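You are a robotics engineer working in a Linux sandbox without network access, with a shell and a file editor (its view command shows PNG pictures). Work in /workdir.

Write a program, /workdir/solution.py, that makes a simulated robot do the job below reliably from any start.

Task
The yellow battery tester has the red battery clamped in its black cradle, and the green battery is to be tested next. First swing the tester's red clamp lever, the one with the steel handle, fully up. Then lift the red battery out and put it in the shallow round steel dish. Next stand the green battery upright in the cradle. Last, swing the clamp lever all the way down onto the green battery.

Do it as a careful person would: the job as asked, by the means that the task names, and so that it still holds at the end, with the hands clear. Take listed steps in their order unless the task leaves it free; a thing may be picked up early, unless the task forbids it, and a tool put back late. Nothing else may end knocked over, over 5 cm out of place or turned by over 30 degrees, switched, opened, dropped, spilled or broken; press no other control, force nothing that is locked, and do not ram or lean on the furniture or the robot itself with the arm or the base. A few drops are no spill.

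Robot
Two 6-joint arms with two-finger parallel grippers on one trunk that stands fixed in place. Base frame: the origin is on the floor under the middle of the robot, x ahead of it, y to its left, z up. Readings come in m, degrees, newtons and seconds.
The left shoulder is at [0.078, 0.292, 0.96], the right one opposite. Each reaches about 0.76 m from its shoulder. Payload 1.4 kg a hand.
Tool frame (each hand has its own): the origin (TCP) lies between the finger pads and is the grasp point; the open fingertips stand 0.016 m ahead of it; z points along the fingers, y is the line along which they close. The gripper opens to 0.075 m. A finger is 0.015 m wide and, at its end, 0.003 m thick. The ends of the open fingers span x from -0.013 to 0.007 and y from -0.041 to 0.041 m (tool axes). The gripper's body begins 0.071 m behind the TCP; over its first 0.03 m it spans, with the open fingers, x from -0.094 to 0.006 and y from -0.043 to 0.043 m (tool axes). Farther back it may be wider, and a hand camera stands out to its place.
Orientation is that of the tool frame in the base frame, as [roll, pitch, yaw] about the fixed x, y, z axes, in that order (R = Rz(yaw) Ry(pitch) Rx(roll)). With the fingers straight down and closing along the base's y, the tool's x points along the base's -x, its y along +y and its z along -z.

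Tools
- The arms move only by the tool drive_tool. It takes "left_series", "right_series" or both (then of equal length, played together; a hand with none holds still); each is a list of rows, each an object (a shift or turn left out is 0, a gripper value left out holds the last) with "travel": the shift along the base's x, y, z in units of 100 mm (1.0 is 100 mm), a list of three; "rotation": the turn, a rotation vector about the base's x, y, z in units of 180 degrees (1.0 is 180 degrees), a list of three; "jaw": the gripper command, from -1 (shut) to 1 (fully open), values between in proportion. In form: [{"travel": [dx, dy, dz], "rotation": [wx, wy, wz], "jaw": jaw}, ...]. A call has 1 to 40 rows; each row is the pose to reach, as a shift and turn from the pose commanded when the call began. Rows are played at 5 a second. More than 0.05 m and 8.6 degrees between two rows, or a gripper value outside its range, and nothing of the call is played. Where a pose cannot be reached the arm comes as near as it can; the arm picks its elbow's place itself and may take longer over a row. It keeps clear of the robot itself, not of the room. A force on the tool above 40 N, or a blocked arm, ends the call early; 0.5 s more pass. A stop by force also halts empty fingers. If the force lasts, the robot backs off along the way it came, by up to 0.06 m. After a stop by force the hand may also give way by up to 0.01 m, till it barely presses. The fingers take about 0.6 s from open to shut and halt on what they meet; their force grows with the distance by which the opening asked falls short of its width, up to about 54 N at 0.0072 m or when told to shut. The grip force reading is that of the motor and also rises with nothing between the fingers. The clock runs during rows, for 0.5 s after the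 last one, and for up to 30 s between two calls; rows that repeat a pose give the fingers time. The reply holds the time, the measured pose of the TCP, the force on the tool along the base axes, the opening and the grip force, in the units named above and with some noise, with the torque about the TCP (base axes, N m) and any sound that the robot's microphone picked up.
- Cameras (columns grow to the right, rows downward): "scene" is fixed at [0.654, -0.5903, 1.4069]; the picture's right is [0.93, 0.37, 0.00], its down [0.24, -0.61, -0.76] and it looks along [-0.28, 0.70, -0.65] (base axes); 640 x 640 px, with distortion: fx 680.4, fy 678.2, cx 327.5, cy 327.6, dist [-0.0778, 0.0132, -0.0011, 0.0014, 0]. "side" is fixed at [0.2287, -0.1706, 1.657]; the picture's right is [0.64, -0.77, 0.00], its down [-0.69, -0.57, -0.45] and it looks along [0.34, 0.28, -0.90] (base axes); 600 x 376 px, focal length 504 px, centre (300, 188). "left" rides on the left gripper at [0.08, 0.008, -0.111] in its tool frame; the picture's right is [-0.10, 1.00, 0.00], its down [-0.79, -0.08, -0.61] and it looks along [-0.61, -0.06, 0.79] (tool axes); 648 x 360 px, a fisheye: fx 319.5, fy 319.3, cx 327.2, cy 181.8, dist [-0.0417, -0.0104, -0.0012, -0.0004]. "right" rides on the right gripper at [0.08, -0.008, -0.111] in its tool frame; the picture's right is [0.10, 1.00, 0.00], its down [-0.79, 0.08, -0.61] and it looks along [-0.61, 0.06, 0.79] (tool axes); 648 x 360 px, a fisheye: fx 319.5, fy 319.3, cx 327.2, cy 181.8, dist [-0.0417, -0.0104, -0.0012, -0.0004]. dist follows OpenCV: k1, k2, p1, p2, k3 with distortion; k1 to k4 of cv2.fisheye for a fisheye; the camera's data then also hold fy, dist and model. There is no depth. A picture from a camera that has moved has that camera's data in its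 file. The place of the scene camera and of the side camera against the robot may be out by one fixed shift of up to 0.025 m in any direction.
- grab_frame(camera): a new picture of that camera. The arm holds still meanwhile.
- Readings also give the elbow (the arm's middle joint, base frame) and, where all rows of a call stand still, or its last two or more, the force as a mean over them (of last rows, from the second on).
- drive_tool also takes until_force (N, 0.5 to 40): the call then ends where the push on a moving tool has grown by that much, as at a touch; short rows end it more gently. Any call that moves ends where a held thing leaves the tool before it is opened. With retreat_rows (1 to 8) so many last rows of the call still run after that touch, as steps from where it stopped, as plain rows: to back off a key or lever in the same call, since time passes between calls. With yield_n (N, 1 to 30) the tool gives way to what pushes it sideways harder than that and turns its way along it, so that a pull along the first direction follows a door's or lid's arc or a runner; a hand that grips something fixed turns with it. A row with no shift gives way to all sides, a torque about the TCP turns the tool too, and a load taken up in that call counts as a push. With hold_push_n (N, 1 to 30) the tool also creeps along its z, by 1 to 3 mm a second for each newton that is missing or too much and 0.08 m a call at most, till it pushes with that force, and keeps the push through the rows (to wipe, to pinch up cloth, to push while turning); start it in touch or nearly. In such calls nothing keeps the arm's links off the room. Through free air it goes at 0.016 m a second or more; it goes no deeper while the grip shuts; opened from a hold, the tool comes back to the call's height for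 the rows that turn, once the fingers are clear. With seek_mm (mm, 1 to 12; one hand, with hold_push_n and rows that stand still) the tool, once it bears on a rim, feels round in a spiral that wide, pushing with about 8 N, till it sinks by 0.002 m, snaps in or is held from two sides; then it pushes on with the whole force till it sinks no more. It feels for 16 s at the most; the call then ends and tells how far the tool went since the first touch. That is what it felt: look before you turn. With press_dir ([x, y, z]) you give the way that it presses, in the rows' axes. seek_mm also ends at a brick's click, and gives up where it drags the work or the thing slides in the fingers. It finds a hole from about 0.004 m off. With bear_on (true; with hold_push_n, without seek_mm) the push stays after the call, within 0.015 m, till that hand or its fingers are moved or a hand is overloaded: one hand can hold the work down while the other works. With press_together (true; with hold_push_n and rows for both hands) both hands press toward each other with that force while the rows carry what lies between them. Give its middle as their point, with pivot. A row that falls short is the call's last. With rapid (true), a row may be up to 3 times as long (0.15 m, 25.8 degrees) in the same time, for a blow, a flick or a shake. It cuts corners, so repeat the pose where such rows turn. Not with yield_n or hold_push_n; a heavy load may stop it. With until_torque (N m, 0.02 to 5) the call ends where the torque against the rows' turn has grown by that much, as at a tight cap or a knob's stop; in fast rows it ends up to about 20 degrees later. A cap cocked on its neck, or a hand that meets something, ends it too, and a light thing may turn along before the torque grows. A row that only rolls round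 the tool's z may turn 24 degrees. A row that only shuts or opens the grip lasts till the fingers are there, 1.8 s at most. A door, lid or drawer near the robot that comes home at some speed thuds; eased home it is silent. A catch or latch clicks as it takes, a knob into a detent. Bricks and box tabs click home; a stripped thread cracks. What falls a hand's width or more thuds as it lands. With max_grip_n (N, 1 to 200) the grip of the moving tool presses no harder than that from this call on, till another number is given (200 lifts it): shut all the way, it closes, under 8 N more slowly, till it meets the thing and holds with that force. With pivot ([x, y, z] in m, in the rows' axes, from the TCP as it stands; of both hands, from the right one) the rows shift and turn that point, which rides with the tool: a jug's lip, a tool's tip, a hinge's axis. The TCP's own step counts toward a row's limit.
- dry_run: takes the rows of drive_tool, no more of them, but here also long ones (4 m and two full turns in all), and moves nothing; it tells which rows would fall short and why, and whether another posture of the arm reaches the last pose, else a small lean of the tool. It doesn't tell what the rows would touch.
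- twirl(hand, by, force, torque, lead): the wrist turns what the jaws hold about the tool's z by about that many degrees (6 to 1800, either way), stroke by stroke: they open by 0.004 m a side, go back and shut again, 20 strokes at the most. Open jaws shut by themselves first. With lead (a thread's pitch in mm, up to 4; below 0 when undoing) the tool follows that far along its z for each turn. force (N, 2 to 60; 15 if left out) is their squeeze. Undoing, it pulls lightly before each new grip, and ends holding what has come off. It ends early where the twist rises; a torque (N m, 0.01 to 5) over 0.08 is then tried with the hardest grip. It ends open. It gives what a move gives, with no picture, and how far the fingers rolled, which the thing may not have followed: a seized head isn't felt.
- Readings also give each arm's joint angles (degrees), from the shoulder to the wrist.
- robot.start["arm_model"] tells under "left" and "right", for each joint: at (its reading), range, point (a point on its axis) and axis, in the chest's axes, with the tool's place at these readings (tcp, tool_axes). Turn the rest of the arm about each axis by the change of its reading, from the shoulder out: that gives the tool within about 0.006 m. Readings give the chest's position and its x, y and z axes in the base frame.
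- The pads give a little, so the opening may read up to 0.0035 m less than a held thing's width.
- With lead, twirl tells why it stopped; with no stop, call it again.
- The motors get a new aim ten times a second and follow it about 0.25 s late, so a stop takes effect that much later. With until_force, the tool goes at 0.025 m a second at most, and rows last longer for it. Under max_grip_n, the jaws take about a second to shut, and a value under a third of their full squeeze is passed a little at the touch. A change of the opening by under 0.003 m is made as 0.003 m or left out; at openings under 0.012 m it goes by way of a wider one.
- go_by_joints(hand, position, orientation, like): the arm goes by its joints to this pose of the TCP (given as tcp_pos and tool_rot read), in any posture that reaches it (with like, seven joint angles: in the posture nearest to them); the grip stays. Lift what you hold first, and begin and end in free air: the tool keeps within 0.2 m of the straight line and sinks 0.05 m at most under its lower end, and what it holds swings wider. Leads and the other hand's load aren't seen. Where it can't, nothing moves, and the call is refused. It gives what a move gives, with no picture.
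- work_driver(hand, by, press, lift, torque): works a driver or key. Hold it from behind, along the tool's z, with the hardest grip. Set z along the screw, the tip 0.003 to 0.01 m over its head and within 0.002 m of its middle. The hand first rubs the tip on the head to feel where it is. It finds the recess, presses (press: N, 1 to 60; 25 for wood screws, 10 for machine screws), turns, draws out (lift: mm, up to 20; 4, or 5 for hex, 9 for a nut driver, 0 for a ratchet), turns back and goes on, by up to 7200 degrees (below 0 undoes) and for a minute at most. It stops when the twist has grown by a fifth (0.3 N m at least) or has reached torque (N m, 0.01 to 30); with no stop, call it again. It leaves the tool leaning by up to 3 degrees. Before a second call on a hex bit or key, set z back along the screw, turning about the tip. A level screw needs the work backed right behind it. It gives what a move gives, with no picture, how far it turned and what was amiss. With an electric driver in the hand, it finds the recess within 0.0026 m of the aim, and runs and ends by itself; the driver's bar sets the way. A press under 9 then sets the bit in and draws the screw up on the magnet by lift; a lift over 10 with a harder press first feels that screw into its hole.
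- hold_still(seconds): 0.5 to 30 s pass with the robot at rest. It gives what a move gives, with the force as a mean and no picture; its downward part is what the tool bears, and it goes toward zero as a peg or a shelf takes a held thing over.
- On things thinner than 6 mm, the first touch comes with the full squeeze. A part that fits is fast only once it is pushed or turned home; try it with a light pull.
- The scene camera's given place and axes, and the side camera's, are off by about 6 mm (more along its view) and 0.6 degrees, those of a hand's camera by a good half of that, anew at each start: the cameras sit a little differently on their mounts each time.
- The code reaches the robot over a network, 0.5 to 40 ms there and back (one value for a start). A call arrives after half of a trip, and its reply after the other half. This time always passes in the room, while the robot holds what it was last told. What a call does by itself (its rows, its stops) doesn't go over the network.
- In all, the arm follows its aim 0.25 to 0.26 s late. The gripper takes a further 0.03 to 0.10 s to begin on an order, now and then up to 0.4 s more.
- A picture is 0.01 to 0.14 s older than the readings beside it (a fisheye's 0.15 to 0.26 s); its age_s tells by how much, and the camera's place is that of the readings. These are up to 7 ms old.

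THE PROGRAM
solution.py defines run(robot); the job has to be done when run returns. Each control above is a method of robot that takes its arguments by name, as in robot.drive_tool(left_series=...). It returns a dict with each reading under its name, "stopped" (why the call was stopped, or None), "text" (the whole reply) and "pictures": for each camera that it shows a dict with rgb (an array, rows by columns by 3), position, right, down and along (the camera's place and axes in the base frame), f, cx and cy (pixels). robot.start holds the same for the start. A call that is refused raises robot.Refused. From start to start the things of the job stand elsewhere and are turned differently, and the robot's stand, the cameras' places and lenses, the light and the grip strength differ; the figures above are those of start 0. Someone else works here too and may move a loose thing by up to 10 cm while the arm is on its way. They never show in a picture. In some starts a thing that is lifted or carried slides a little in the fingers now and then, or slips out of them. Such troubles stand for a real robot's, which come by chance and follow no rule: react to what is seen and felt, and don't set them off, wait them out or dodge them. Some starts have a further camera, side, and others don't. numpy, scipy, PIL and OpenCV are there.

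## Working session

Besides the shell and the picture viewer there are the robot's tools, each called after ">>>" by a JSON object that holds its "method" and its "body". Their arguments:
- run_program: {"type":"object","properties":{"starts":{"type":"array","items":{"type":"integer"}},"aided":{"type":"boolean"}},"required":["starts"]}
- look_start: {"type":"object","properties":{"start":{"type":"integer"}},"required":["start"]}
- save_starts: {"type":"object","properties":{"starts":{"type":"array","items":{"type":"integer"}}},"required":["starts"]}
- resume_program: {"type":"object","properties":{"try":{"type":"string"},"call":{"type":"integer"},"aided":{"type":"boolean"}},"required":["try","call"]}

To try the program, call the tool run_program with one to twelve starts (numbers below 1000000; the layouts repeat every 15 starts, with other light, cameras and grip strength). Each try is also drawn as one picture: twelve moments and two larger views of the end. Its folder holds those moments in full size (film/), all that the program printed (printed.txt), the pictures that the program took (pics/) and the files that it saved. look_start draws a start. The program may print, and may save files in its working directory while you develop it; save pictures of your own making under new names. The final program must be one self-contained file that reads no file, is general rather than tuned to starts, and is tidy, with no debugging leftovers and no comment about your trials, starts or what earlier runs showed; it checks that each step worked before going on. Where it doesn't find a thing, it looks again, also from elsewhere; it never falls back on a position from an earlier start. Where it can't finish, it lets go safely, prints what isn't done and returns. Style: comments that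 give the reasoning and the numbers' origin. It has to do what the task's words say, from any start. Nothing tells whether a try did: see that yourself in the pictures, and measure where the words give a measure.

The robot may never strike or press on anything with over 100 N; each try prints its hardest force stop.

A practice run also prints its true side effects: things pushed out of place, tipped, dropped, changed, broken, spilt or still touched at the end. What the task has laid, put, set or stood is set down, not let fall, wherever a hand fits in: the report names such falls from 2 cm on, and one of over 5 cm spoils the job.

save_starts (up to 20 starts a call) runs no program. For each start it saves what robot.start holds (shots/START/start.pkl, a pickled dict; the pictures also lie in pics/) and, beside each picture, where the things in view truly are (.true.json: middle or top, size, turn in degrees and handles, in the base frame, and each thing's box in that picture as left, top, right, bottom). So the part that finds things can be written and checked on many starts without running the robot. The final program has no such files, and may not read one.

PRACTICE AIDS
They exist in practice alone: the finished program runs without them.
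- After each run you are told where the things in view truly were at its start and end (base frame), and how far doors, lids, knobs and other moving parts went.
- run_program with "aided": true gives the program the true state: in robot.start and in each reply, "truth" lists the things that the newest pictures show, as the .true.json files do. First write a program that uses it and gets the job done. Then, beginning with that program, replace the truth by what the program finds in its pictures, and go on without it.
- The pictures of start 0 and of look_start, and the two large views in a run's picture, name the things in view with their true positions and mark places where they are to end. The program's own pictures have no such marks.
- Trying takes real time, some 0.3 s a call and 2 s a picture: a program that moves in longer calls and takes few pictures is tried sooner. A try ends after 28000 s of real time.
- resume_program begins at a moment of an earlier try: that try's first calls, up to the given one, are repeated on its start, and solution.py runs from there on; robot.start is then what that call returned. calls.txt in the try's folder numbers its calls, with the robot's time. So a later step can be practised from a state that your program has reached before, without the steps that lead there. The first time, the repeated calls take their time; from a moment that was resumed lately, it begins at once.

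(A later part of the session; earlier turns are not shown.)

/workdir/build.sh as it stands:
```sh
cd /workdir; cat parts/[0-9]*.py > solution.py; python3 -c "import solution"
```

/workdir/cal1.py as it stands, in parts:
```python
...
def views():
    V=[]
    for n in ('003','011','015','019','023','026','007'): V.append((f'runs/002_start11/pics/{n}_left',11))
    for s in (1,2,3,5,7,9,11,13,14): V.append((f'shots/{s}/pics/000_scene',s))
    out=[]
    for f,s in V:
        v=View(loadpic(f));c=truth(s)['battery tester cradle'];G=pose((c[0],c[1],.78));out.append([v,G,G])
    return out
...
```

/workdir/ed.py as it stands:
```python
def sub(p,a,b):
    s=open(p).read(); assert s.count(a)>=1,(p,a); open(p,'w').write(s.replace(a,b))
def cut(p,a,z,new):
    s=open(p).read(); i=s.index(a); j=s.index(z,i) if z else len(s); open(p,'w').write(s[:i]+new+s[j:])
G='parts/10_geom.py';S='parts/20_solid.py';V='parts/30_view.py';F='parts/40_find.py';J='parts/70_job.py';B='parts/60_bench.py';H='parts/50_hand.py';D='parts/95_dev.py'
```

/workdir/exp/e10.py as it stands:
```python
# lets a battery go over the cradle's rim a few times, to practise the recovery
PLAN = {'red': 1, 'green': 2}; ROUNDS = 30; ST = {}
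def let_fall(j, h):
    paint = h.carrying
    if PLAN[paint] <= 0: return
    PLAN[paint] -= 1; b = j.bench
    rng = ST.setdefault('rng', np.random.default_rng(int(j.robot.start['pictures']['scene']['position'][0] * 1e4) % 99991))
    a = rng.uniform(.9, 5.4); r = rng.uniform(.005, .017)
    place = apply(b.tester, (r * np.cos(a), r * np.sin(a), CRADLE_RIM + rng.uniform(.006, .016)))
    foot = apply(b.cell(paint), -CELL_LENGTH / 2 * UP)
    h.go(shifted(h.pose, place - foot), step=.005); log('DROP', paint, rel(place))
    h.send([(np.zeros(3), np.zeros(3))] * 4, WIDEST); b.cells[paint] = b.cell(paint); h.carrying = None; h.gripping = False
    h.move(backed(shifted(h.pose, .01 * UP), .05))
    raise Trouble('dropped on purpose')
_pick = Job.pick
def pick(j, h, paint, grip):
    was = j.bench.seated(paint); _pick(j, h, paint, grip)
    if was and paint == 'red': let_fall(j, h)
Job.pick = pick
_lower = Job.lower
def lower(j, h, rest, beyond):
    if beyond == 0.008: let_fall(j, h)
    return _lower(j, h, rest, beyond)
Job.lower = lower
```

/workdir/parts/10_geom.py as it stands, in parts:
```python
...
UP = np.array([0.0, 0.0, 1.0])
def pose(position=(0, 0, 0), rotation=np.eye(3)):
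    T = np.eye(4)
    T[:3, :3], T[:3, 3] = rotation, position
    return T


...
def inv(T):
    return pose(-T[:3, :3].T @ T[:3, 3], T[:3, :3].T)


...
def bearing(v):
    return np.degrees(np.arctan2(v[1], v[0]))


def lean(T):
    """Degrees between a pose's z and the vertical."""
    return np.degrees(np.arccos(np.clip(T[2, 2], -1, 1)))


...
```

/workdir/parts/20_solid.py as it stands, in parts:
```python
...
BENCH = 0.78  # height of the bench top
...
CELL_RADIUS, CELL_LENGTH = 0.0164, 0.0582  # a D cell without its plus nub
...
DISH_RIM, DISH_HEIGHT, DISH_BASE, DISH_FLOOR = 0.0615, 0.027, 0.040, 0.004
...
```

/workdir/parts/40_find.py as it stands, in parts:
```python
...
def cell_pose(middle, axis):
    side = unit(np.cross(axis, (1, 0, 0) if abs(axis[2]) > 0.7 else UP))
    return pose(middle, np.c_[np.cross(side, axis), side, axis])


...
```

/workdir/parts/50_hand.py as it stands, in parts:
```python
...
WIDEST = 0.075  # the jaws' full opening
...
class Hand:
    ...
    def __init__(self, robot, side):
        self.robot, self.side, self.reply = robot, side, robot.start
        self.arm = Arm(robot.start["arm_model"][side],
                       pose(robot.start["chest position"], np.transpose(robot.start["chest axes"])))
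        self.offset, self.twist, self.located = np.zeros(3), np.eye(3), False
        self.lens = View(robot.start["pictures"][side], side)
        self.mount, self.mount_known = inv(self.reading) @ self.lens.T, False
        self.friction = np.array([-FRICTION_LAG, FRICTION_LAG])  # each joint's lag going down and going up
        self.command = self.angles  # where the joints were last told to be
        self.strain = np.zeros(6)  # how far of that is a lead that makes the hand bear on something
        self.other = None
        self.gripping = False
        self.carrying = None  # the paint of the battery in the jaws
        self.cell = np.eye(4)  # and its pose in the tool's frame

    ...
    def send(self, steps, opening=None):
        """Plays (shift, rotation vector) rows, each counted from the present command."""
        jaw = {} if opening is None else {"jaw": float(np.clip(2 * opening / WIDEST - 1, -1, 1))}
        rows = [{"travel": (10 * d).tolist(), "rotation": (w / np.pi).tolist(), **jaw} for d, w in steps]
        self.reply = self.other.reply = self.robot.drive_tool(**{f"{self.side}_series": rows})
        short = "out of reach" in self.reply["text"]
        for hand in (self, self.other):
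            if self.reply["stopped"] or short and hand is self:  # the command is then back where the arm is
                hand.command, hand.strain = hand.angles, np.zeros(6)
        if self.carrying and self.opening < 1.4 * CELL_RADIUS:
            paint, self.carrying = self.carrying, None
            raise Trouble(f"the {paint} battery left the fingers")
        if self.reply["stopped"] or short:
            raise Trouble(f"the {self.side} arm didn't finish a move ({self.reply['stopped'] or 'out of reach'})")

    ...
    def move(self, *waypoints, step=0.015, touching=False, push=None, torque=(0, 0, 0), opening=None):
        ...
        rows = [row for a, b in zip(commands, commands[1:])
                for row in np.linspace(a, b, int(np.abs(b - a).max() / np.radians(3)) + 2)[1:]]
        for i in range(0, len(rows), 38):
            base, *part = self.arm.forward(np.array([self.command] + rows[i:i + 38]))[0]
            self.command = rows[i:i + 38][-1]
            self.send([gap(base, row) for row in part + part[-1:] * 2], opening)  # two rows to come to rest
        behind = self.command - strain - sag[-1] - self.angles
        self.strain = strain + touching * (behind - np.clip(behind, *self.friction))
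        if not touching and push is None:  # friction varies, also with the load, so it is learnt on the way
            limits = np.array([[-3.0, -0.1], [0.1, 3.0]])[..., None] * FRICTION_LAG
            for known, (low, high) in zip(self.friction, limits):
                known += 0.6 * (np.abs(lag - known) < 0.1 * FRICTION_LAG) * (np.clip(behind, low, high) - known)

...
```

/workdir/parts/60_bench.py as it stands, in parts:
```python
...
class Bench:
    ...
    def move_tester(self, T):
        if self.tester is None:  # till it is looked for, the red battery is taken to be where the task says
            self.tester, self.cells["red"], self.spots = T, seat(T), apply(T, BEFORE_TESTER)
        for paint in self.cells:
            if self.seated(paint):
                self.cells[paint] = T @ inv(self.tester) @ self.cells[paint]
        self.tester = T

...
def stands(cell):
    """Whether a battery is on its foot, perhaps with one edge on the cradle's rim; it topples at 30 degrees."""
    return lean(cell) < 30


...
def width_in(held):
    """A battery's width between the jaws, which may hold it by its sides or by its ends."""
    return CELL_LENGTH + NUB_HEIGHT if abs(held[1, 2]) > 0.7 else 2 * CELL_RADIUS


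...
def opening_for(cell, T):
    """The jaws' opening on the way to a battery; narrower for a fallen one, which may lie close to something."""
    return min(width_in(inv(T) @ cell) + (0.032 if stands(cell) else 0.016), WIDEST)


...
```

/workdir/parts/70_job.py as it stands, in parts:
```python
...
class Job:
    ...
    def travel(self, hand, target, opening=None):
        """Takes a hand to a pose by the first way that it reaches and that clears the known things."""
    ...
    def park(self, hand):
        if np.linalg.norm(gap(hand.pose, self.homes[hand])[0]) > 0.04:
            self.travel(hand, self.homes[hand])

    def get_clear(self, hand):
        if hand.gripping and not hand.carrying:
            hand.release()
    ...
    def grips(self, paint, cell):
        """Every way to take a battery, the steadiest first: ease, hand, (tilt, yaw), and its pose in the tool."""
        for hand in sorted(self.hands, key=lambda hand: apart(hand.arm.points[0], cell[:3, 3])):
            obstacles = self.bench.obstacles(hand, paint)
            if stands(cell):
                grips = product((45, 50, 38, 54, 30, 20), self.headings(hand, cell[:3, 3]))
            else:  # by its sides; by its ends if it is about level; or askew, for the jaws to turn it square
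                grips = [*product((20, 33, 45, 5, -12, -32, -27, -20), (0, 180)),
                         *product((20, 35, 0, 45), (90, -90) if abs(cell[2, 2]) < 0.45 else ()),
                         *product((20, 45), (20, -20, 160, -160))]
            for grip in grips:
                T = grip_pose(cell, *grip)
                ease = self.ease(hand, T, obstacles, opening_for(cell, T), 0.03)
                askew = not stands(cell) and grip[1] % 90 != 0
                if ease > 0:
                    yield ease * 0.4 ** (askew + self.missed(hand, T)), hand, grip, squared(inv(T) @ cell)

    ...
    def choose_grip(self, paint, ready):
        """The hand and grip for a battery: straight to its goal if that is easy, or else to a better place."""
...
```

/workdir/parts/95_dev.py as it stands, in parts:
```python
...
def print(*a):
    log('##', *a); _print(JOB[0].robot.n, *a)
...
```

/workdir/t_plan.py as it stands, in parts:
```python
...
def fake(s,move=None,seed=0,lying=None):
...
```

```bash
cd /workdir; f=runs/037_start48/log.txt; sed -n 178,285p $f | grep -v "loc \|find_cells\| dish \|lever" | cut -c1-200
```

```text
   115 t275 l move [ 1.6 -1.2 70.4] err [ 1.2 -1.1  1.3] [-0.  -0.   0.1] F [-6.  3.  1.] My -0.08 op 65.1 str 
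   116 t276 l move [ 1.6 -1.3 69.8] err [ 1.2 -1.2  0.7] [-0.4 -0.1 -0.2] F [ 4. -4. -1.] My -0.04 op 65.1 str 
   118 t278 l move [-2.1 -0.5 66.7] err [-2.  -0.4 -2.4] [ 0.2  0.5 -0.1] F [ 3. -2. -1.] My -0.05 op 65.1 str 
   119 t279 l move [-0.7  1.6 66.9] err [-0.6  1.7 -2.2] [0.2 0.4 0.1] F [ 2. -2. -2.] My 0.04 op 65.1 str 
   120 grip 30.4 F 55.1
   121 t282 l move [-1.4  1.7 91.8] err [-0.8  0.6 -2.2] [0.2 0.4 0. ] F [ 1.  0. -3.] My -0.09 op 30.4 str 
     held [ 8.4 -0.2  7.8] axis [-0.805, -0.001, -0.593] foot [-0.3  0.7 50.6] lean 0.6
   123 t284 l move [ 1.3 10.5 94.4] err [-0.4 -0.7  1.2] [ 0.1 -0.   0.2] F [ 4. -4. -2.] My 0.00 op 30.4 str 
DROP red [ 2.7 11.3 52.7]
      ! left hand out of reach, approached as far as the arm can: row 1 (row 1: the arm can't take that pose from this posture; short by 0.0 m and 3.0 degrees)
## Trouble: the left arm didn't finish a move (out of reach)
 > withdraw []
   TESTER off home [9.  1.1] -0.8
 > put_aside []
   126 t293 l move [-87.5  21.9 104.6] err [12.8 -6.6 29.1] [-1.9 -2.1 -0.1] F [-0. -1.  2.] My 0.05 op 74.9 str 
   127 t296 l move [-89.6  23.   96. ] err [10.7 -5.5 20.5] [-1.1 -1.5 -0.3] F [-1.  1.  2.] My 0.03 op 74.9 str 
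   128 t297 l move [-91.6  24.3  93. ] err [ 8.7 -4.2 17.5] [-1.1 -1.3  0.1] F [-0. -0.  1.] My 0.07 op 74.9 str 
   129 t299 l move [-92.8  25.   89.8] err [ 7.5 -3.5 14.3] [-0.8 -1.   0.1] F [-1. -0.  2.] My 0.09 op 74.9 str 
   130 t301 l move [-92.7  24.7  89.6] err [ 7.6 -3.8 14.1] [-0.6 -1.   0.1] F [ 1. -1.  2.] My 0.05 op 74.9 str 
     held [ 8.4 -0.2  7.8] axis [-0.805, -0.001, -0.593] foot [-89.3  29.   52.4] lean 2.9
   132 t303 l move [-93.4  27.3  69.3] err [ 7.  -1.1 13.9] [-0.7 -0.6  0.3] F [ 0. -0.  2.] My 0.02 op 74.9 str 
   133 t305 l move [-94.   26.4  68.9] err [ 6.4 -2.  13.5] [-0.3 -0.8  0. ] F [-0.  1.  2.] My 0.03 op 74.9 str 
   134 t306 l move [-92.5  24.8  69.7] err [ 7.9 -3.7 14.3] [-0.7 -1.2  0.1] F [0. 1. 2.] My -0.02 op 74.9 str 
   135 t308 l move [-93.6  25.5  68.2] err [ 6.8 -2.9 12.8] [-0.6 -0.8 -0. ] F [0. 1. 3.] My 0.02 op 74.9 str 
   136 t309 l move [-93.   24.9  68.7] err [ 7.4 -3.5 13.3] [-0.5 -0.7  0.3] F [0. 1. 2.] My 0.02 op 74.9 str 
 > lower [0.015]
   137 t311 l move [-87.   20.3  93.8] err [13.3 -8.2 29.1] [-2.1 -2.9 -0. ] F [ 4. -2. -2.] My -0.04 op 74.9 str [ 0.1  0.   2.3 -1.1  0.  -0.2]
 > let_go []
   138 t312 l move [-87.6  20.6  94.2] err [-0.6  0.3  0.4] [0.6 0.9 0. ] F [-1.  1. -3.] My -0.06 op 74.9 str 
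   140 t316 l move [-116.1   43.2  140.4] err [ 6.2 -0.1 18.3] [-0.7 -0.5  0.2] F [ 3. -3. -1.] My -0.03 op 74.9 str 
   141 t324 l move [-308.4  412.   264.1] err [10.4 -1.6 14.1] [-0.4  0.6  0.4] F [-2. -2. -2.] My -0.04 op 74.9 str 
   142 t326 l move [-310.7  411.5  266.5] err [ 8.1 -2.1 16.5] [ 0.3 -0.6  0.4] F [3. 0. 2.] My 0.03 op 74.9 str 
   143 t328 l move [-310.6  412.4  267.9] err [ 8.2 -1.2 17.9] [ 0.5 -1.3  0.4] F [1. 0. 2.] My 0.08 op 74.9 str 
   144 t330 l move [-311.5  412.8  270.2] err [ 7.3 -0.8 20.2] [ 0.9 -1.4  0.4] F [3. 0. 2.] My 0.00 op 74.9 str 
   145 t332 l move [-312.   412.4  272. ] err [ 6.8 -1.1 22. ] [ 0.9 -1.8  0.3] F [1. 0. 2.] My 0.08 op 74.9 str 
   TESTER off home [8.9 1.2] -1.0
## Step: put the red battery in the dish
 grip chosen right ((33, 0),) cpu 60
   148 t362 r move [ -8.8 -91.5 100.2] err [-2.3 -0.3  1.3] [-0.   0.4  0.3] F [-2. -1.  0.] My 0.00 op 74.9 str 
 grip chosen right ((45, np.float64(56.230119050540495)),) cpu 66
   150 t372 r move [-28.2 -93.9 107.6] err [-1.1  0.  -0.7] [-0.2  0.1  0. ] F [6. 1. 0.] My 0.09 op 74.9 str 
 > pick ['red']
   152 t374 r move [-15.7 -74.   88.8] err [0.3 0.9 2.1] [ 0.1 -0.3  0.1] F [-5. -3.  1.] My 0.04 op 65.1 str 
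   154 t376 r move [ -3.3 -57.7  65.4] err [ 0.7 -1.  -0.1] [-0.1 -0.1 -0.2] F [-5. -2.  1.] My 0.06 op 65.1 str 
   156 t378 r move [ -3.9 -56.4  66.2] err [-0.1  0.   0.6] [0.1 0.1 0.2] F [-5. -3.  0.] My -0.01 op 65.1 str 
   157 grip 32.5 F 55.4
   158 t382 r move [ -2.8 -55.1  89.8] err [ 0.3  1.1 -3.2] [-0.2  0.2  0.2] F [-1.  1. -4.] My -0.05 op 32.5 str 
     held [11.2  0.5  6.3] axis [-0.686, 0.009, -0.727] foot [ -4.8 -56.7  46.9] lean 1.1
 > put_in_dish []
   160 t389 r move [ -89.5 -228.2   79.6] err [-0.1 -0.6 -0.7] [0.1 0.1 0. ] F [-0.  0.  1.] My 0.05 op 32.5 str 
     held [11.2  0.5  6.4] axis [-0.684, 0.017, -0.729] foot [ -95.9 -226.2   40.9] lean 1.6
   163 t391 r move [ -91.6 -226.7   57.4] err [-2.1 -0.5 -3. ] [-0.1  0.4 -0. ] F [-1.  1.  0.] My 0.03 op 32.5 str 
 > lower [0.015]
   164 t392 r move [ -90.7 -226.4   51.8] err [-1.2 -0.2 -1.6] [-0.1  0.6 -0.1] F [-2.  1. -0.] My 0.05 op 32.5 str [-0.   0.   0.2 -0.7 -0.1  0. ]
   165 t394 r move [ -87.6 -225.9   49. ] err [1.9 0.3 1.2] [ 0.  -0.3 -0.1] F [ 0.  0. -0.] My 0.03 op 32.5 str [-0.1  0.   0.5 -0.7 -0.2 -0.1]
   166 t395 r move [ -86.3 -225.2   48.4] err [3.2 1.  3.4] [ 0.2 -1.2 -0.1] F [-1.  0.  3.] My 0.14 op 32.5 str [-0.1  0.3  0.5  0.1 -0.4 -0.2]
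   167 t396 r move [ -85.8 -225.4   48.3] err [3.7 0.8 3.9] [ 0.3 -1.2  0.3] F [-2.  0.  3.] My 0.13 op 32.5 str [-0.1  0.5  0.4  1.2 -0.4 -0.2]
   168 t398 r move [ -86.  -224.6   48.3] err [3.5 1.6 4. ] [ 0.3 -1.   0.3] F [-2. -1.  3.] My 0.01 op 32.5 str [-0.1  0.8  0.4  1.9 -0.2 -0.1]
 > let_go []
   169 t399 r move [ -86.  -224.5   48.6] err [-0.   0.1  0.3] [-0.2  0.2 -0.3] F [-2. -0.  2.] My -0.04 op 32.5 str 
   171 t403 r move [-117.3 -230.8   88.6] err [2.6 1.2 4. ] [ 0.1 -0.6  0. ] F [ 4.  1. -1.] My -0.04 op 58.4 str 
 > withdraw []
   172 t411 r move [-307.4 -429.   248.3] err [ 1.1 -1.2 -1.7] [ 0.1  0.4 -0.2] F [-1.  2. -3.] My -0.04 op 58.4 str 
   TESTER off home [8.9 1.2] -1.0
```

```bash
cd /workdir; grep -H "out of reach, " runs/*/log.txt | cut -c1-220 | tail -60; echo; grep -l "out of reach" runs/03[3-5]*/printed.txt; grep -n "out of reach\|^17[5-8]\|^12[3-4]" runs/037_start45/calls.txt | head; python3 - <<'E'
import pickle,numpy as np
st,calls=pickle.load(open('runs/037_start45/calls.pkl','rb'))
for n,k,o in calls:
    if n in (176,177,251,252,253):
        print(n,{a:(b if len(str(b))<400 else (len(b),b[-1])) for a,b in k.items()});print(o['text'][:900]);print()
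print(st['arm_model']['left']['range'])
E
```

```text
runs/010_start0/log.txt:      ! left hand out of reach, approached as far as the arm can: row 1 (row 1: the arm can't take that pose from this posture; short by 0.013 m and 2.0 degrees)
runs/017_start6/log.txt:      ! right hand out of reach, approached as far as the arm can: row 5 (row 5: the arm would meet the robot's body; short by 0.003 m and 0.0 degrees)
runs/017_start6/log.txt:      ! right hand out of reach, approached as far as the arm can: row 1 (row 1: the arm would meet the robot's body; short by 0.009 m and 2.0 degrees)
runs/017_start6/log.txt:      ! right hand out of reach, approached as far as the arm can: row 1 (row 1: the arm would meet the robot's body; short by 0.009 m and 2.0 degrees)
runs/017_start6/log.txt:      ! right hand out of reach, approached as far as the arm can: row 1 (row 1: the arm would meet the robot's body; short by 0.009 m and 2.0 degrees)
runs/017_start6/log.txt:      ! right hand out of reach, approached as far as the arm can: row 1 (row 1: the arm would meet the robot's body; short by 0.009 m and 2.0 degrees)
runs/017_start6/log.txt:      ! right hand out of reach, approached as far as the arm can: row 1 (row 1: the arm would meet the robot's body; short by 0.009 m and 2.0 degrees)
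runs/017_start6/log.txt:      ! right hand out of reach, approached as far as the arm can: row 1 (row 1: the arm would meet the robot's body; short by 0.008 m and 2.0 degrees)
runs/017_start6/log.txt:      ! right hand out of reach, approached as far as the arm can: row 1 (row 1: the arm would meet the robot's body; short by 0.008 m and 2.0 degrees)
runs/021_start1/log.txt:      ! left hand out of reach, approached as far as the arm can: row 16 (row 16: the arm would meet the robot's body; short by 0.011 m and 3.0 degrees)
runs/037_start45/log.txt:      ! left hand out of reach, approached as far as the arm can: row 1 (row 1: the arm can't take that pose from this posture; short by 0.0 m and 3.0 degrees)
runs/037_start45/log.txt:      ! left hand out of reach, approached as far as the arm can: row 3 (row 3: the arm is stretched; short by 0.012 m and 1.0 degrees)
runs/037_start48/log.txt:      ! left hand out of reach, approached as far as the arm can: row 1 (row 1: the arm can't take that pose from this posture; short by 0.0 m and 3.0 degrees)
runs/037_start48/log.txt:      ! left hand out of reach, approached as far as the arm can: row 4 (row 4: the arm is stretched; short by 0.006 m and 0.0 degrees)
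runs/037_start48/log.txt:      ! left hand out of reach, approached as far as the arm can: row 2 (row 2: joint 4 at its end (1 is at the shoulder); short by 0.013 m and 1.0 degrees)
runs/037_start48/log.txt:      ! left hand out of reach, approached as far as the arm can: row 1 (row 1: the arm can't take that pose from this posture; short by 0.007 m and 0.0 degrees)

123:123 290.0 s drive_tool
124:124 298.7 s drive_tool
175:175 410.5 s grab_frame
176:176 412.5 s drive_tool
177:177 413.9 s drive_tool
178:178 413.9 s grab_frame
176 {'left_series': (5, {'travel': [-0.06687815325967073, -0.04438911602530293, 0.15499260651896551], 'rotation': [-0.003136596163070361, -0.00769295875596756, 0.0032868658931737437]})}
time: 412.5
left_tcp_pos: [0.6113, 0.0656, 0.8614]
left_tool_rot: [-177.7, 42.2, 158.4]
left_ft_force: [7.0, -0.9, -1.7]
left_mean force: [8.44, -2.87, -2.05]
left_ft_torque: [0.01, 0.03, -0.02]
left_opening: 0.0304
left_grip_force: 54.7
left_joint angles: [22.5, 50.9, 0.0, 66.2, 20.7, 88.3, 0.7]
left_elbow: [0.2678, 0.2141, 1.1272]
right_tcp_pos: [0.2555, -0.4222, 1.0228]
right_tool_rot: [179.9, 13.2, 162.7]
right_ft_force: [-0.4, 1.0, -1.3]
right_mean force: [-0.98, 1.02, -1.18]
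right_ft_torque: [-0.02, -0.01, 0.0]
right_opening: 0.0584
right_grip_force: 0.1
right_joint angles: [-31.8, -10.6, 0.0, 103.5, 74.4, 86.6, -14.1]
right_elbow: [0.036, -0.285, 1.2191]
left joints allow a turn about the tool's z of: [120.0, -120.0]
chest position: [0.0, 0.0001, 0.96]
chest axes: [[1.0, 0.0, 0.0], [0.0, 1.0, 0.0], [0.0, 0.0, 1.0]]

177 {'left_series': [{'travel': [0.0, 0.0, 0.0], 'rotation': [0.0, 0.0, 0.0], 'jaw': 1.0}, {'travel': [0.0, 0.0, 0.0], 'rotation': [0.0, 0.0, 0.0], 'jaw': 1.0}, {'travel': [0.0, 0.0, 0.0], 'rotation': [0.0, 0.0, 0.0], 'jaw': 1.0}, {'travel': [0.0, 0.0, 0.0], 'rotation': [0.0, 0.0, 0.0], 'jaw': 1.0}]}
time: 413.9
left_tcp_pos: [0.6083, 0.0673, 0.8578]
left_tool_rot: [-177.8, 41.1, 158.3]
left_ft_force: [0.1, -1.1, -0.2]
left_mean force: [-0.78, 0.72, 0.33]
left_ft_torque: [-0.01, 0.1, 0.04]
left_opening: 0.0752
left_grip_force: 0.0
left_joint angles: [22.5, 51.0, 0.0, 66.1, 21.7, 88.3, 0.6]
left_elbow: [0.268, 0.2141, 1.126]
left hand out of reach, approached as far as the arm can: row 1 (row 1: the arm can't take that pose from this posture; short by 0.0 m and 3.0 degrees)
right_tcp_pos: [0.2556, -0.4222, 1.0228]
right_tool_rot: [179.9, 13.2, 162.7]
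right_ft_force: [0.0, 0.4, -1.3]
right_mean force: [-0.83, 0.71, -0.92]
right_ft_torque: [-0.03, -0.01, -0.03]
right_opening: 0.0584
right_grip_force: 0.0
right_joint angles: [-31.8, -10.6, 0.0, 103.5, 74.4, 86.6, -14.1]
right_elbow: [0.036, -0.285, 1.2191]
left joints allow a turn about the tool's z of: [120.0, -120.0]
chest position: [0

251 {'left_series': (6, {'travel': [0.026726455983102637, -0.03902297571454272, 0.20044796626140782], 'rotation': [-0.0030001597098557107, -0.010502171986445917, -0.003827929777741434]})}
time: 617.7
left_tcp_pos: [0.6363, 0.0667, 0.88]
left_tool_rot: [-179.4, 37.1, 157.4]
left_ft_force: [-10.0, 4.5, -1.9]
left_mean force: [-7.46, 2.67, -1.26]
left_ft_torque: [0.01, -0.08, 0.07]
left_opening: 0.0648
left_grip_force: 0.0
left_joint angles: [21.8, 66.4, 0.0, 29.9, 46.6, 88.8, -0.7]
left_elbow: [0.3032, 0.2029, 1.0659]
right_tcp_pos: [0.2523, -0.4264, 1.0226]
right_tool_rot: [-179.4, 14.0, 162.9]
right_ft_force: [-1.5, 0.9, -0.9]
right_mean force: [-0.74, 0.98, -0.57]
right_ft_torque: [-0.04, 0.03, -0.01]
right_opening: 0.0752
right_grip_force: 0.0
right_joint angles: [-32.7, -11.6, 0.0, 104.4, 73.5, 86.8, -15.2]
right_elbow: [0.0321, -0.2822, 1.219]
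left joints allow a turn about the tool's z of: [120.0, -120.0]
chest position: [0.0, 0.0001, 0.96]
chest axes: [[1.0, 0.0, 0.0], [0.0, 1.0, 0.0], [0.0, 0.0, 1.0]]

252 {'left_series': (11, {'travel': [0.003007023995453828, 0.015788469241653502, -0.016610003047734523], 'rotation': [-0.0012195958327778423, 0.0015026889189975515, 0.002680405197285471]})}
time: 618.8
left_tcp_pos: [0.6372, 0.0657, 0.8785]
left_tool_rot: [-179.3, 36.1, 157.4]
left_ft_force: [4.9, -0.9, -1.8]
left_ft_torque: [0.02, 0.11, 0.0]
left_opening: 0.0648
left_grip_force: 0.0
left_joint angles: [21.8, 72.9, 0.0, 17.0, 54.1, 88.8, -0.7]
left_elbow: [0.3131, 0.1991, 1.0383]
left hand out of reach, approached as far as the arm can: row 3 (row 3: the arm is stretched; short by 0.012 m and 1.0 degrees)
right_tcp_pos: [0.2523, -0.4264, 1.0226]
right_tool_rot: [-179.4, 14.0, 162.9]
right_ft_force: [-1.3, 0.5, 0.3]
right_ft_torque: [0.02, 0.03, -0.03]
right_opening: 0.0752
right_grip_force: 0.1
right_joint angles: [-32.7, -11.6, 0.0, 104.4, 73.5, 86.8, -15.2]
right_elbow: [0.0321, -0.2822, 1.219]
left joints allow a turn about the tool's z of: [120.0, -120.0]
chest position: [0.0, 0.0001, 0.96]
chest axes: [[1.0, 0.0, 0.0], [0.0, 1.0, 0.0], [0.0, 0.0, 1.0]]

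253 {'left_series': (40, {'travel': [-2.7787308428151984, 2.451294508828949, 1.1329615008164817], 'rotation': [0.0011037492522610038, 0.09471417564335903, 0.15670879337475732]})}
time: 627.8
left_tcp_pos: [0.3677, 0.3091, 1.0088]
left_tool_rot: [-177.0, 21.7, -172.8]
left_ft_force: [2.8, -2.6, 2.7]
left_mean force: [4.67, -0.77, 2.49]
left_ft_torque: [0.06, -0.07, 0.04]
left_opening: 0.0648
left_grip_force: 0.0
left_joint angles: [-3.0, -2.7, 0.0, 100.9, 59.9, 88.6, 3.9]
left_elbow: [0.0678, 0.2999, 1.224]
right_tcp_pos: [0.2525, -0.4265, 1.0227]
right_tool_rot: [-179.4, 14.0, 162.9]
right_ft_force: [-1.5, 1.7, -0.5]
right_mean force: [-0.35, 0.86, -0.64]
right_ft_torque: [0.0, 0.08, -0.04]
right_opening: 0.0752
right_grip_force: 0.0
right_joint angles: [-32.7, -11.6, 0.0, 104.4, 73.5, 86.8, -15.2]
right_elbow: [0.0321, -0.2822, 1.219]
left joints allow a turn about the tool's z of: [130.0, -120.0]
chest position: [0.0, 0.0001, 0.96]
chest axes: [[1.0, 0.0, 0.0], [0.0, 1.0, 0.0], [0.0, 0.0, 1.0]]

[[-148.0, 173.0], [-88.0, 118.0], [0.0, 0.0], [2.0, 175.0], [-88.0, 88.0], [2.0, 178.0], [-118.0, 118.0]]
```

```bash
cd /workdir; cat > /tmp/p.py <<'EOF'
from ed import *
sub(H,'''        self.other = None
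''','''        self.adrift = False  # whether the command is only roughly known
        self.other = None
''')
sub(H,'''            if self.reply["stopped"] or short and hand is self:  # the command is then back where the arm is
                hand.command, hand.strain = hand.angles, np.zeros(6)
''','''            if self.reply["stopped"] or short and hand is self:  # the command is then about where the arm is
                hand.command, hand.strain, hand.adrift = hand.angles, np.zeros(6), True
''')
sub(H,'''        if not touching and push is None:  # friction varies, also with the load, so it is learnt on the way
''','''        if not touching and push is None and self.adrift:  # where the arm comes to rest tells the command
            self.command = self.command - behind + lag
        elif not touching and push is None:  # friction varies, also with the load, so it is learnt on the way
''')
sub(J,'''            self.travel(hand, self.homes[hand])

''','''            self.travel(hand, self.homes[hand])
            hand.adrift = False

''')
sub(B,'''    return min(width_in(inv(T) @ cell) + (0.032 if stands(cell) else 0.016), WIDEST)
''','''    held = inv(T) @ cell
    return min(width_in(held) + (0.032 if stands(cell) else 0.016 + 0.04 * abs(held[1, 2])), WIDEST)
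''')
sub(J,'''                         *product((20, 45), (20, -20, 160, -160))]''','''                         *((tilt, yaw) for yaw in (20, -20, 160, -160, 40, -40, 140, -140) for tilt in (20, 45))]''')
EOF
python3 /tmp/p.py; sh build.sh; cat > t45.py <<'EOF'
from t_plan import *
j=fake(0);b=j.bench;b.angle=99
b.move_tester(pose((.6124,.0732,BENCH)));b.cells['red']=cell_pose(b.dish+(DISH_FLOOR+CELL_LENGTH/2)*UP,UP)
V=pickle.load(open('runs/037_start45/views.pkl','rb'))
T=[v[4] for v in V if v[3]=='green' and v[1]=='left' and v[0]>332][0]
print(T.round(3),lean(T),bearing(T[:3,2]))
b.cells['green']=T
t0=time.time()
for e,h,g,held in j.grips('green',T): print(round(e,2),h.side,g)
print(j.choose_grip('green',True),time.time()-t0)
EOF
python3 t45.py
```

```text
Traceback (most recent call last):
  File "/workdir/t45.py", line 5, in <module>
    T=[v[4] for v in V if v[3]=='green' and v[1]=='left' and v[0]>332][0]
      ~~~~~~~~~~~~~~~~~~~~~~~~~~~~~~~~~~~~~~~~~~~~~~~~~~~~~~~~~~~~~~~~^^^
IndexError: list index out of range
```

```bash
cd /workdir; sed -i "s/ and v\[1\]=='left' and v\[0\]>332\]\[0\]/ and v[0]>332][0]/" t45.py; python3 t45.py; sed -n 530,540p runs/037_start45/log.txt | cut -c1-260
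```

```text
[[ 0.985 -0.064  0.159  0.62 ]
 [-0.096  0.565  0.819  0.034]
 [-0.143 -0.822  0.551  0.831]
 [ 0.     0.     0.     1.   ]] 56.57697887337152 78.98835675170983
0.09 right (45, -40)
(<dev.Hand object at 0x7f8a9336ccd0>, (45, -40)) 21.759803295135498
SURVEY 332 tester [612.4  73.2 780. ] -1.2 lev 97.3 {'red': (array([ -81.8, -254.3,   33.8]), 3), 'green': (array([  9.1, -37.3,  53.3]), 51)} dish [ -90.9 -256.3    0. ] cpu 154
   TESTER off home [ 7.8 -4.1] -0.8
## Step: stand the green battery in the cradle
 > find_plus ['green']
   334 t838 r move [-25.5 -72.3 130.5] err [ 0.3 -0.5  3. ] [ 0.1 -0.2 -0.1] F [ 1. -0.  1.] My 0.03 op 75.2 str 
     335 right loc tester sh 0.95 n 143 d [-2.5  5.2  3.3] [ 1.4  0.4 -0. ]  LEV 98.9 TES [0.628, 0.025, 0.826] -91.0 t0 B[0.522, -0.182, 0.814] t0 B[0.615, 0.031, 0.83] t122
     335 right loc green sh 0.70 n 94 d [-1.2 -1.8 -2.5] [-6.7 -2.   4.8] 
     find_cells right green [(array([  6.7, -40.6,  51.4]), np.float64(0.61), np.float64(0.56))]
## Trouble: no hand can get at the green battery
 > withdraw []
   337 t858 r move [-352.  -501.4  248.2] err [-0.3 -0.4 -1.8] [ 0.1  0.3 -0.2] F [-0.  2. -3.] My -0.05 op 75.2 str 
```

```bash
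cd /workdir; cat parts/[0-9]*.py exp/e10.py > solution.py; sed -i 's/ROUNDS = 30; ST/ROUNDS = 14; ST/' solution.py; python3 -c "import solution"
```

```text
(no output)
```

>>> {"method": "run_program", "body": {"starts": [45,48,59], "aided": true}}

```text
start 45: the program ran to its end; ended at 606 s after 259 calls; force stops 0; side effects: none; picture: runs/038_start45/film.png
truly, at the start (base frame, m): battery tester contact arm middle [0.609, 0.074, 0.884], turned to 1.2 degrees (shut 0.0, open 100.0); torch battery middle [0.6, 0.074, 0.837], turned -90.0 degrees; steel parts dish middle [0.511, -0.183, 0.793], turned -167.0 degrees; torch battery middle [0.601, 0.168, 0.81], turned -99.0 degrees; battery tester cradle top [0.6, 0.074, 0.807], turned -90.0 degrees; battery tester test button middle [0.587, -0.01, 0.811], slid to -0.0 (shut 0.0, open 0.005); battery tester middle [0.621, 0.03, 0.826], turned -90.0 degrees
truly, at the end (base frame, m): battery tester contact arm middle [0.605, 0.08, 0.884], turned to 1.2 degrees (shut 0.0, open 100.0); torch battery middle [0.524, -0.18, 0.814], turned -99.0 degrees; steel parts dish middle [0.511, -0.183, 0.793], turned -167.0 degrees; torch battery middle [0.598, 0.079, 0.837], turned -88.0 degrees; battery tester cradle top [0.596, 0.08, 0.807], turned -89.0 degrees; combination spanner middle [0.61, 0.395, 0.783], turned -90.0 degrees
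truly, parts that move: battery tester contact arm turns from 0 (shut) to 100 (open) degrees: 1.2 at the start, 0.9 to 100 on the way, 1.2 at the end; battery tester test button slides from 0 (shut) to 5 (open) mm: -0 at the start, -0 to -0 on the way, -0 at the end; bearing packer lid turns from 0 (shut) to 100 (open) degrees: -0 at the start, -0 to -0 on the way, -0 at the end; bearing packer lever turns from 0 (shut) to 14 (open) degrees: -0 at the start, -0 to -0 on the way, -0 at the end
4 Step: swing the lever up
57 Step: swing the lever up
119 Step: put the red battery in the dish
137 Trouble: dropped on purpose
141 Step: put the red battery in the dish
173 Step: stand the green battery in the cradle
198 Trouble: dropped on purpose
200 Step: swing the lever down
259 Done: the red battery is in the dish, and the green one is clamped in the cradle.

start 48: the program ran to its end; ended at 867 s after 343 calls; force stops 0; side effects: none; picture: runs/038_start48/film.png
truly, at the start (base frame, m): battery tester contact arm middle [0.559, 0.011, 0.884], turned to 1.2 degrees (shut 0.0, open 100.0); torch battery middle [0.549, 0.011, 0.837], turned -90.0 degrees; steel parts dish middle [0.46, -0.21, 0.793], turned -90.0 degrees; torch battery middle [0.55, 0.13, 0.81], turned -90.0 degrees; battery tester cradle top [0.549, 0.011, 0.807], turned -90.0 degrees; battery tester test button middle [0.537, -0.073, 0.811], slid to -0.0 (shut 0.0, open 0.005); battery tester middle [0.57, -0.033, 0.826], turned -90.0 degrees; dry ball bearing middle [0.6, -0.27, 0.787], turned -90.0 degrees; combination spanner middle [0.56, 0.332, 0.783], turned -90.0 degrees
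truly, at the end (base frame, m): battery tester contact arm middle [0.557, 0.016, 0.884], turned to 1.2 degrees (shut 0.0, open 100.0); torch battery middle [0.464, -0.215, 0.814], turned 170.0 degrees; steel parts dish middle [0.46, -0.21, 0.793], turned -90.0 degrees; torch battery middle [0.55, 0.015, 0.837], turned 1.0 degrees; battery tester cradle top [0.547, 0.016, 0.807], turned -90.0 degrees; combination spanner middle [0.56, 0.332, 0.783], turned -90.0 degrees
truly, parts that move: battery tester contact arm turns from 0 (shut) to 100 (open) degrees: 1.2 at the start, 1 to 100 on the way, 1.2 at the end; battery tester test button slides from 0 (shut) to 5 (open) mm: -0 at the start, -0 to -0 on the way, -0 at the end; bearing packer lid turns from 0 (shut) to 100 (open) degrees: -0 at the start, -0 to -0 on the way, -0 at the end; bearing packer lever turns from 0 (shut) to 14 (open) degrees: -0 at the start, -0 to -0 on the way, -0 at the end
4 Step: swing the lever up
58 Step: swing the lever up
104 Step: put the red battery in the dish
121 Trouble: dropped on purpose
124 Step: put the red battery in the dish
152 Step: stand the green battery in the cradle
171 Trouble: the left arm didn't finish a move (out of reach)
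193 Step: stand the green battery in the cradle
212 Trouble: dropped on purpose
215 Step: stand the green battery in the cradle
244 Step: stand the green battery in the cradle
277 Step: swing the lever down
320 Trouble: the fingers shut to 17 mm, which isn't the lever's width
325 Step: swing the lever down
343 Done: the red battery is in the dish, and the green one is clamped in the cradle.

start 59: the program ran to its end; ended at 644 s after 245 calls; force stops 0; side effects: none; picture: runs/038_start59/film.png
truly, at the start (base frame, m): battery tester contact arm middle [0.609, 0.061, 0.884], turned to 1.2 degrees (shut 0.0, open 100.0); torch battery middle [0.599, 0.061, 0.837], turned -90.0 degrees; steel parts dish middle [0.51, -0.16, 0.793], turned -90.0 degrees; torch battery middle [0.6, 0.18, 0.81], turned -90.0 degrees; battery tester cradle top [0.599, 0.061, 0.807], turned -90.0 degrees; battery tester test button middle [0.587, -0.023, 0.811], slid to -0.0 (shut 0.0, open 0.005); battery tester middle [0.62, 0.017, 0.826], turned -90.0 degrees; combination spanner middle [0.61, 0.382, 0.783], turned -90.0 degrees
truly, at the end (base frame, m): battery tester contact arm middle [0.618, 0.062, 0.884], turned to 1.2 degrees (shut 0.0, open 100.0); torch battery middle [0.511, -0.161, 0.8], turned -156.0 degrees; steel parts dish middle [0.511, -0.162, 0.793], turned -89.0 degrees; torch battery middle [0.61, 0.064, 0.837], turned -78.0 degrees; battery tester cradle top [0.609, 0.063, 0.807], turned -91.0 degrees; combination spanner middle [0.61, 0.382, 0.783], turned -90.0 degrees
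truly, parts that move: battery tester contact arm turns from 0 (shut) to 100 (open) degrees: 1.2 at the start, 0.9 to 100 on the way, 1.2 at the end; battery tester test button slides from 0 (shut) to 5 (open) mm: -0 at the start, -0 to -0 on the way, -0 at the end; bearing packer lid turns from 0 (shut) to 100 (open) degrees: -0 at the start, -0 to -0 on the way, -0 at the end; bearing packer lever turns from 0 (shut) to 14 (open) degrees: -0 at the start, -0 to -0 on the way, -0 at the end
4 Step: swing the lever up
58 Step: swing the lever up
108 Step: put the red battery in the dish
124 Trouble: dropped on purpose
142 Step: put the red battery in the dish
174 Step: stand the green battery in the cradle
194 Trouble: dropped on purpose
197 Step: swing the lever down
245 Done: the red battery is in the dish, and the green one is clamped in the cradle.
```

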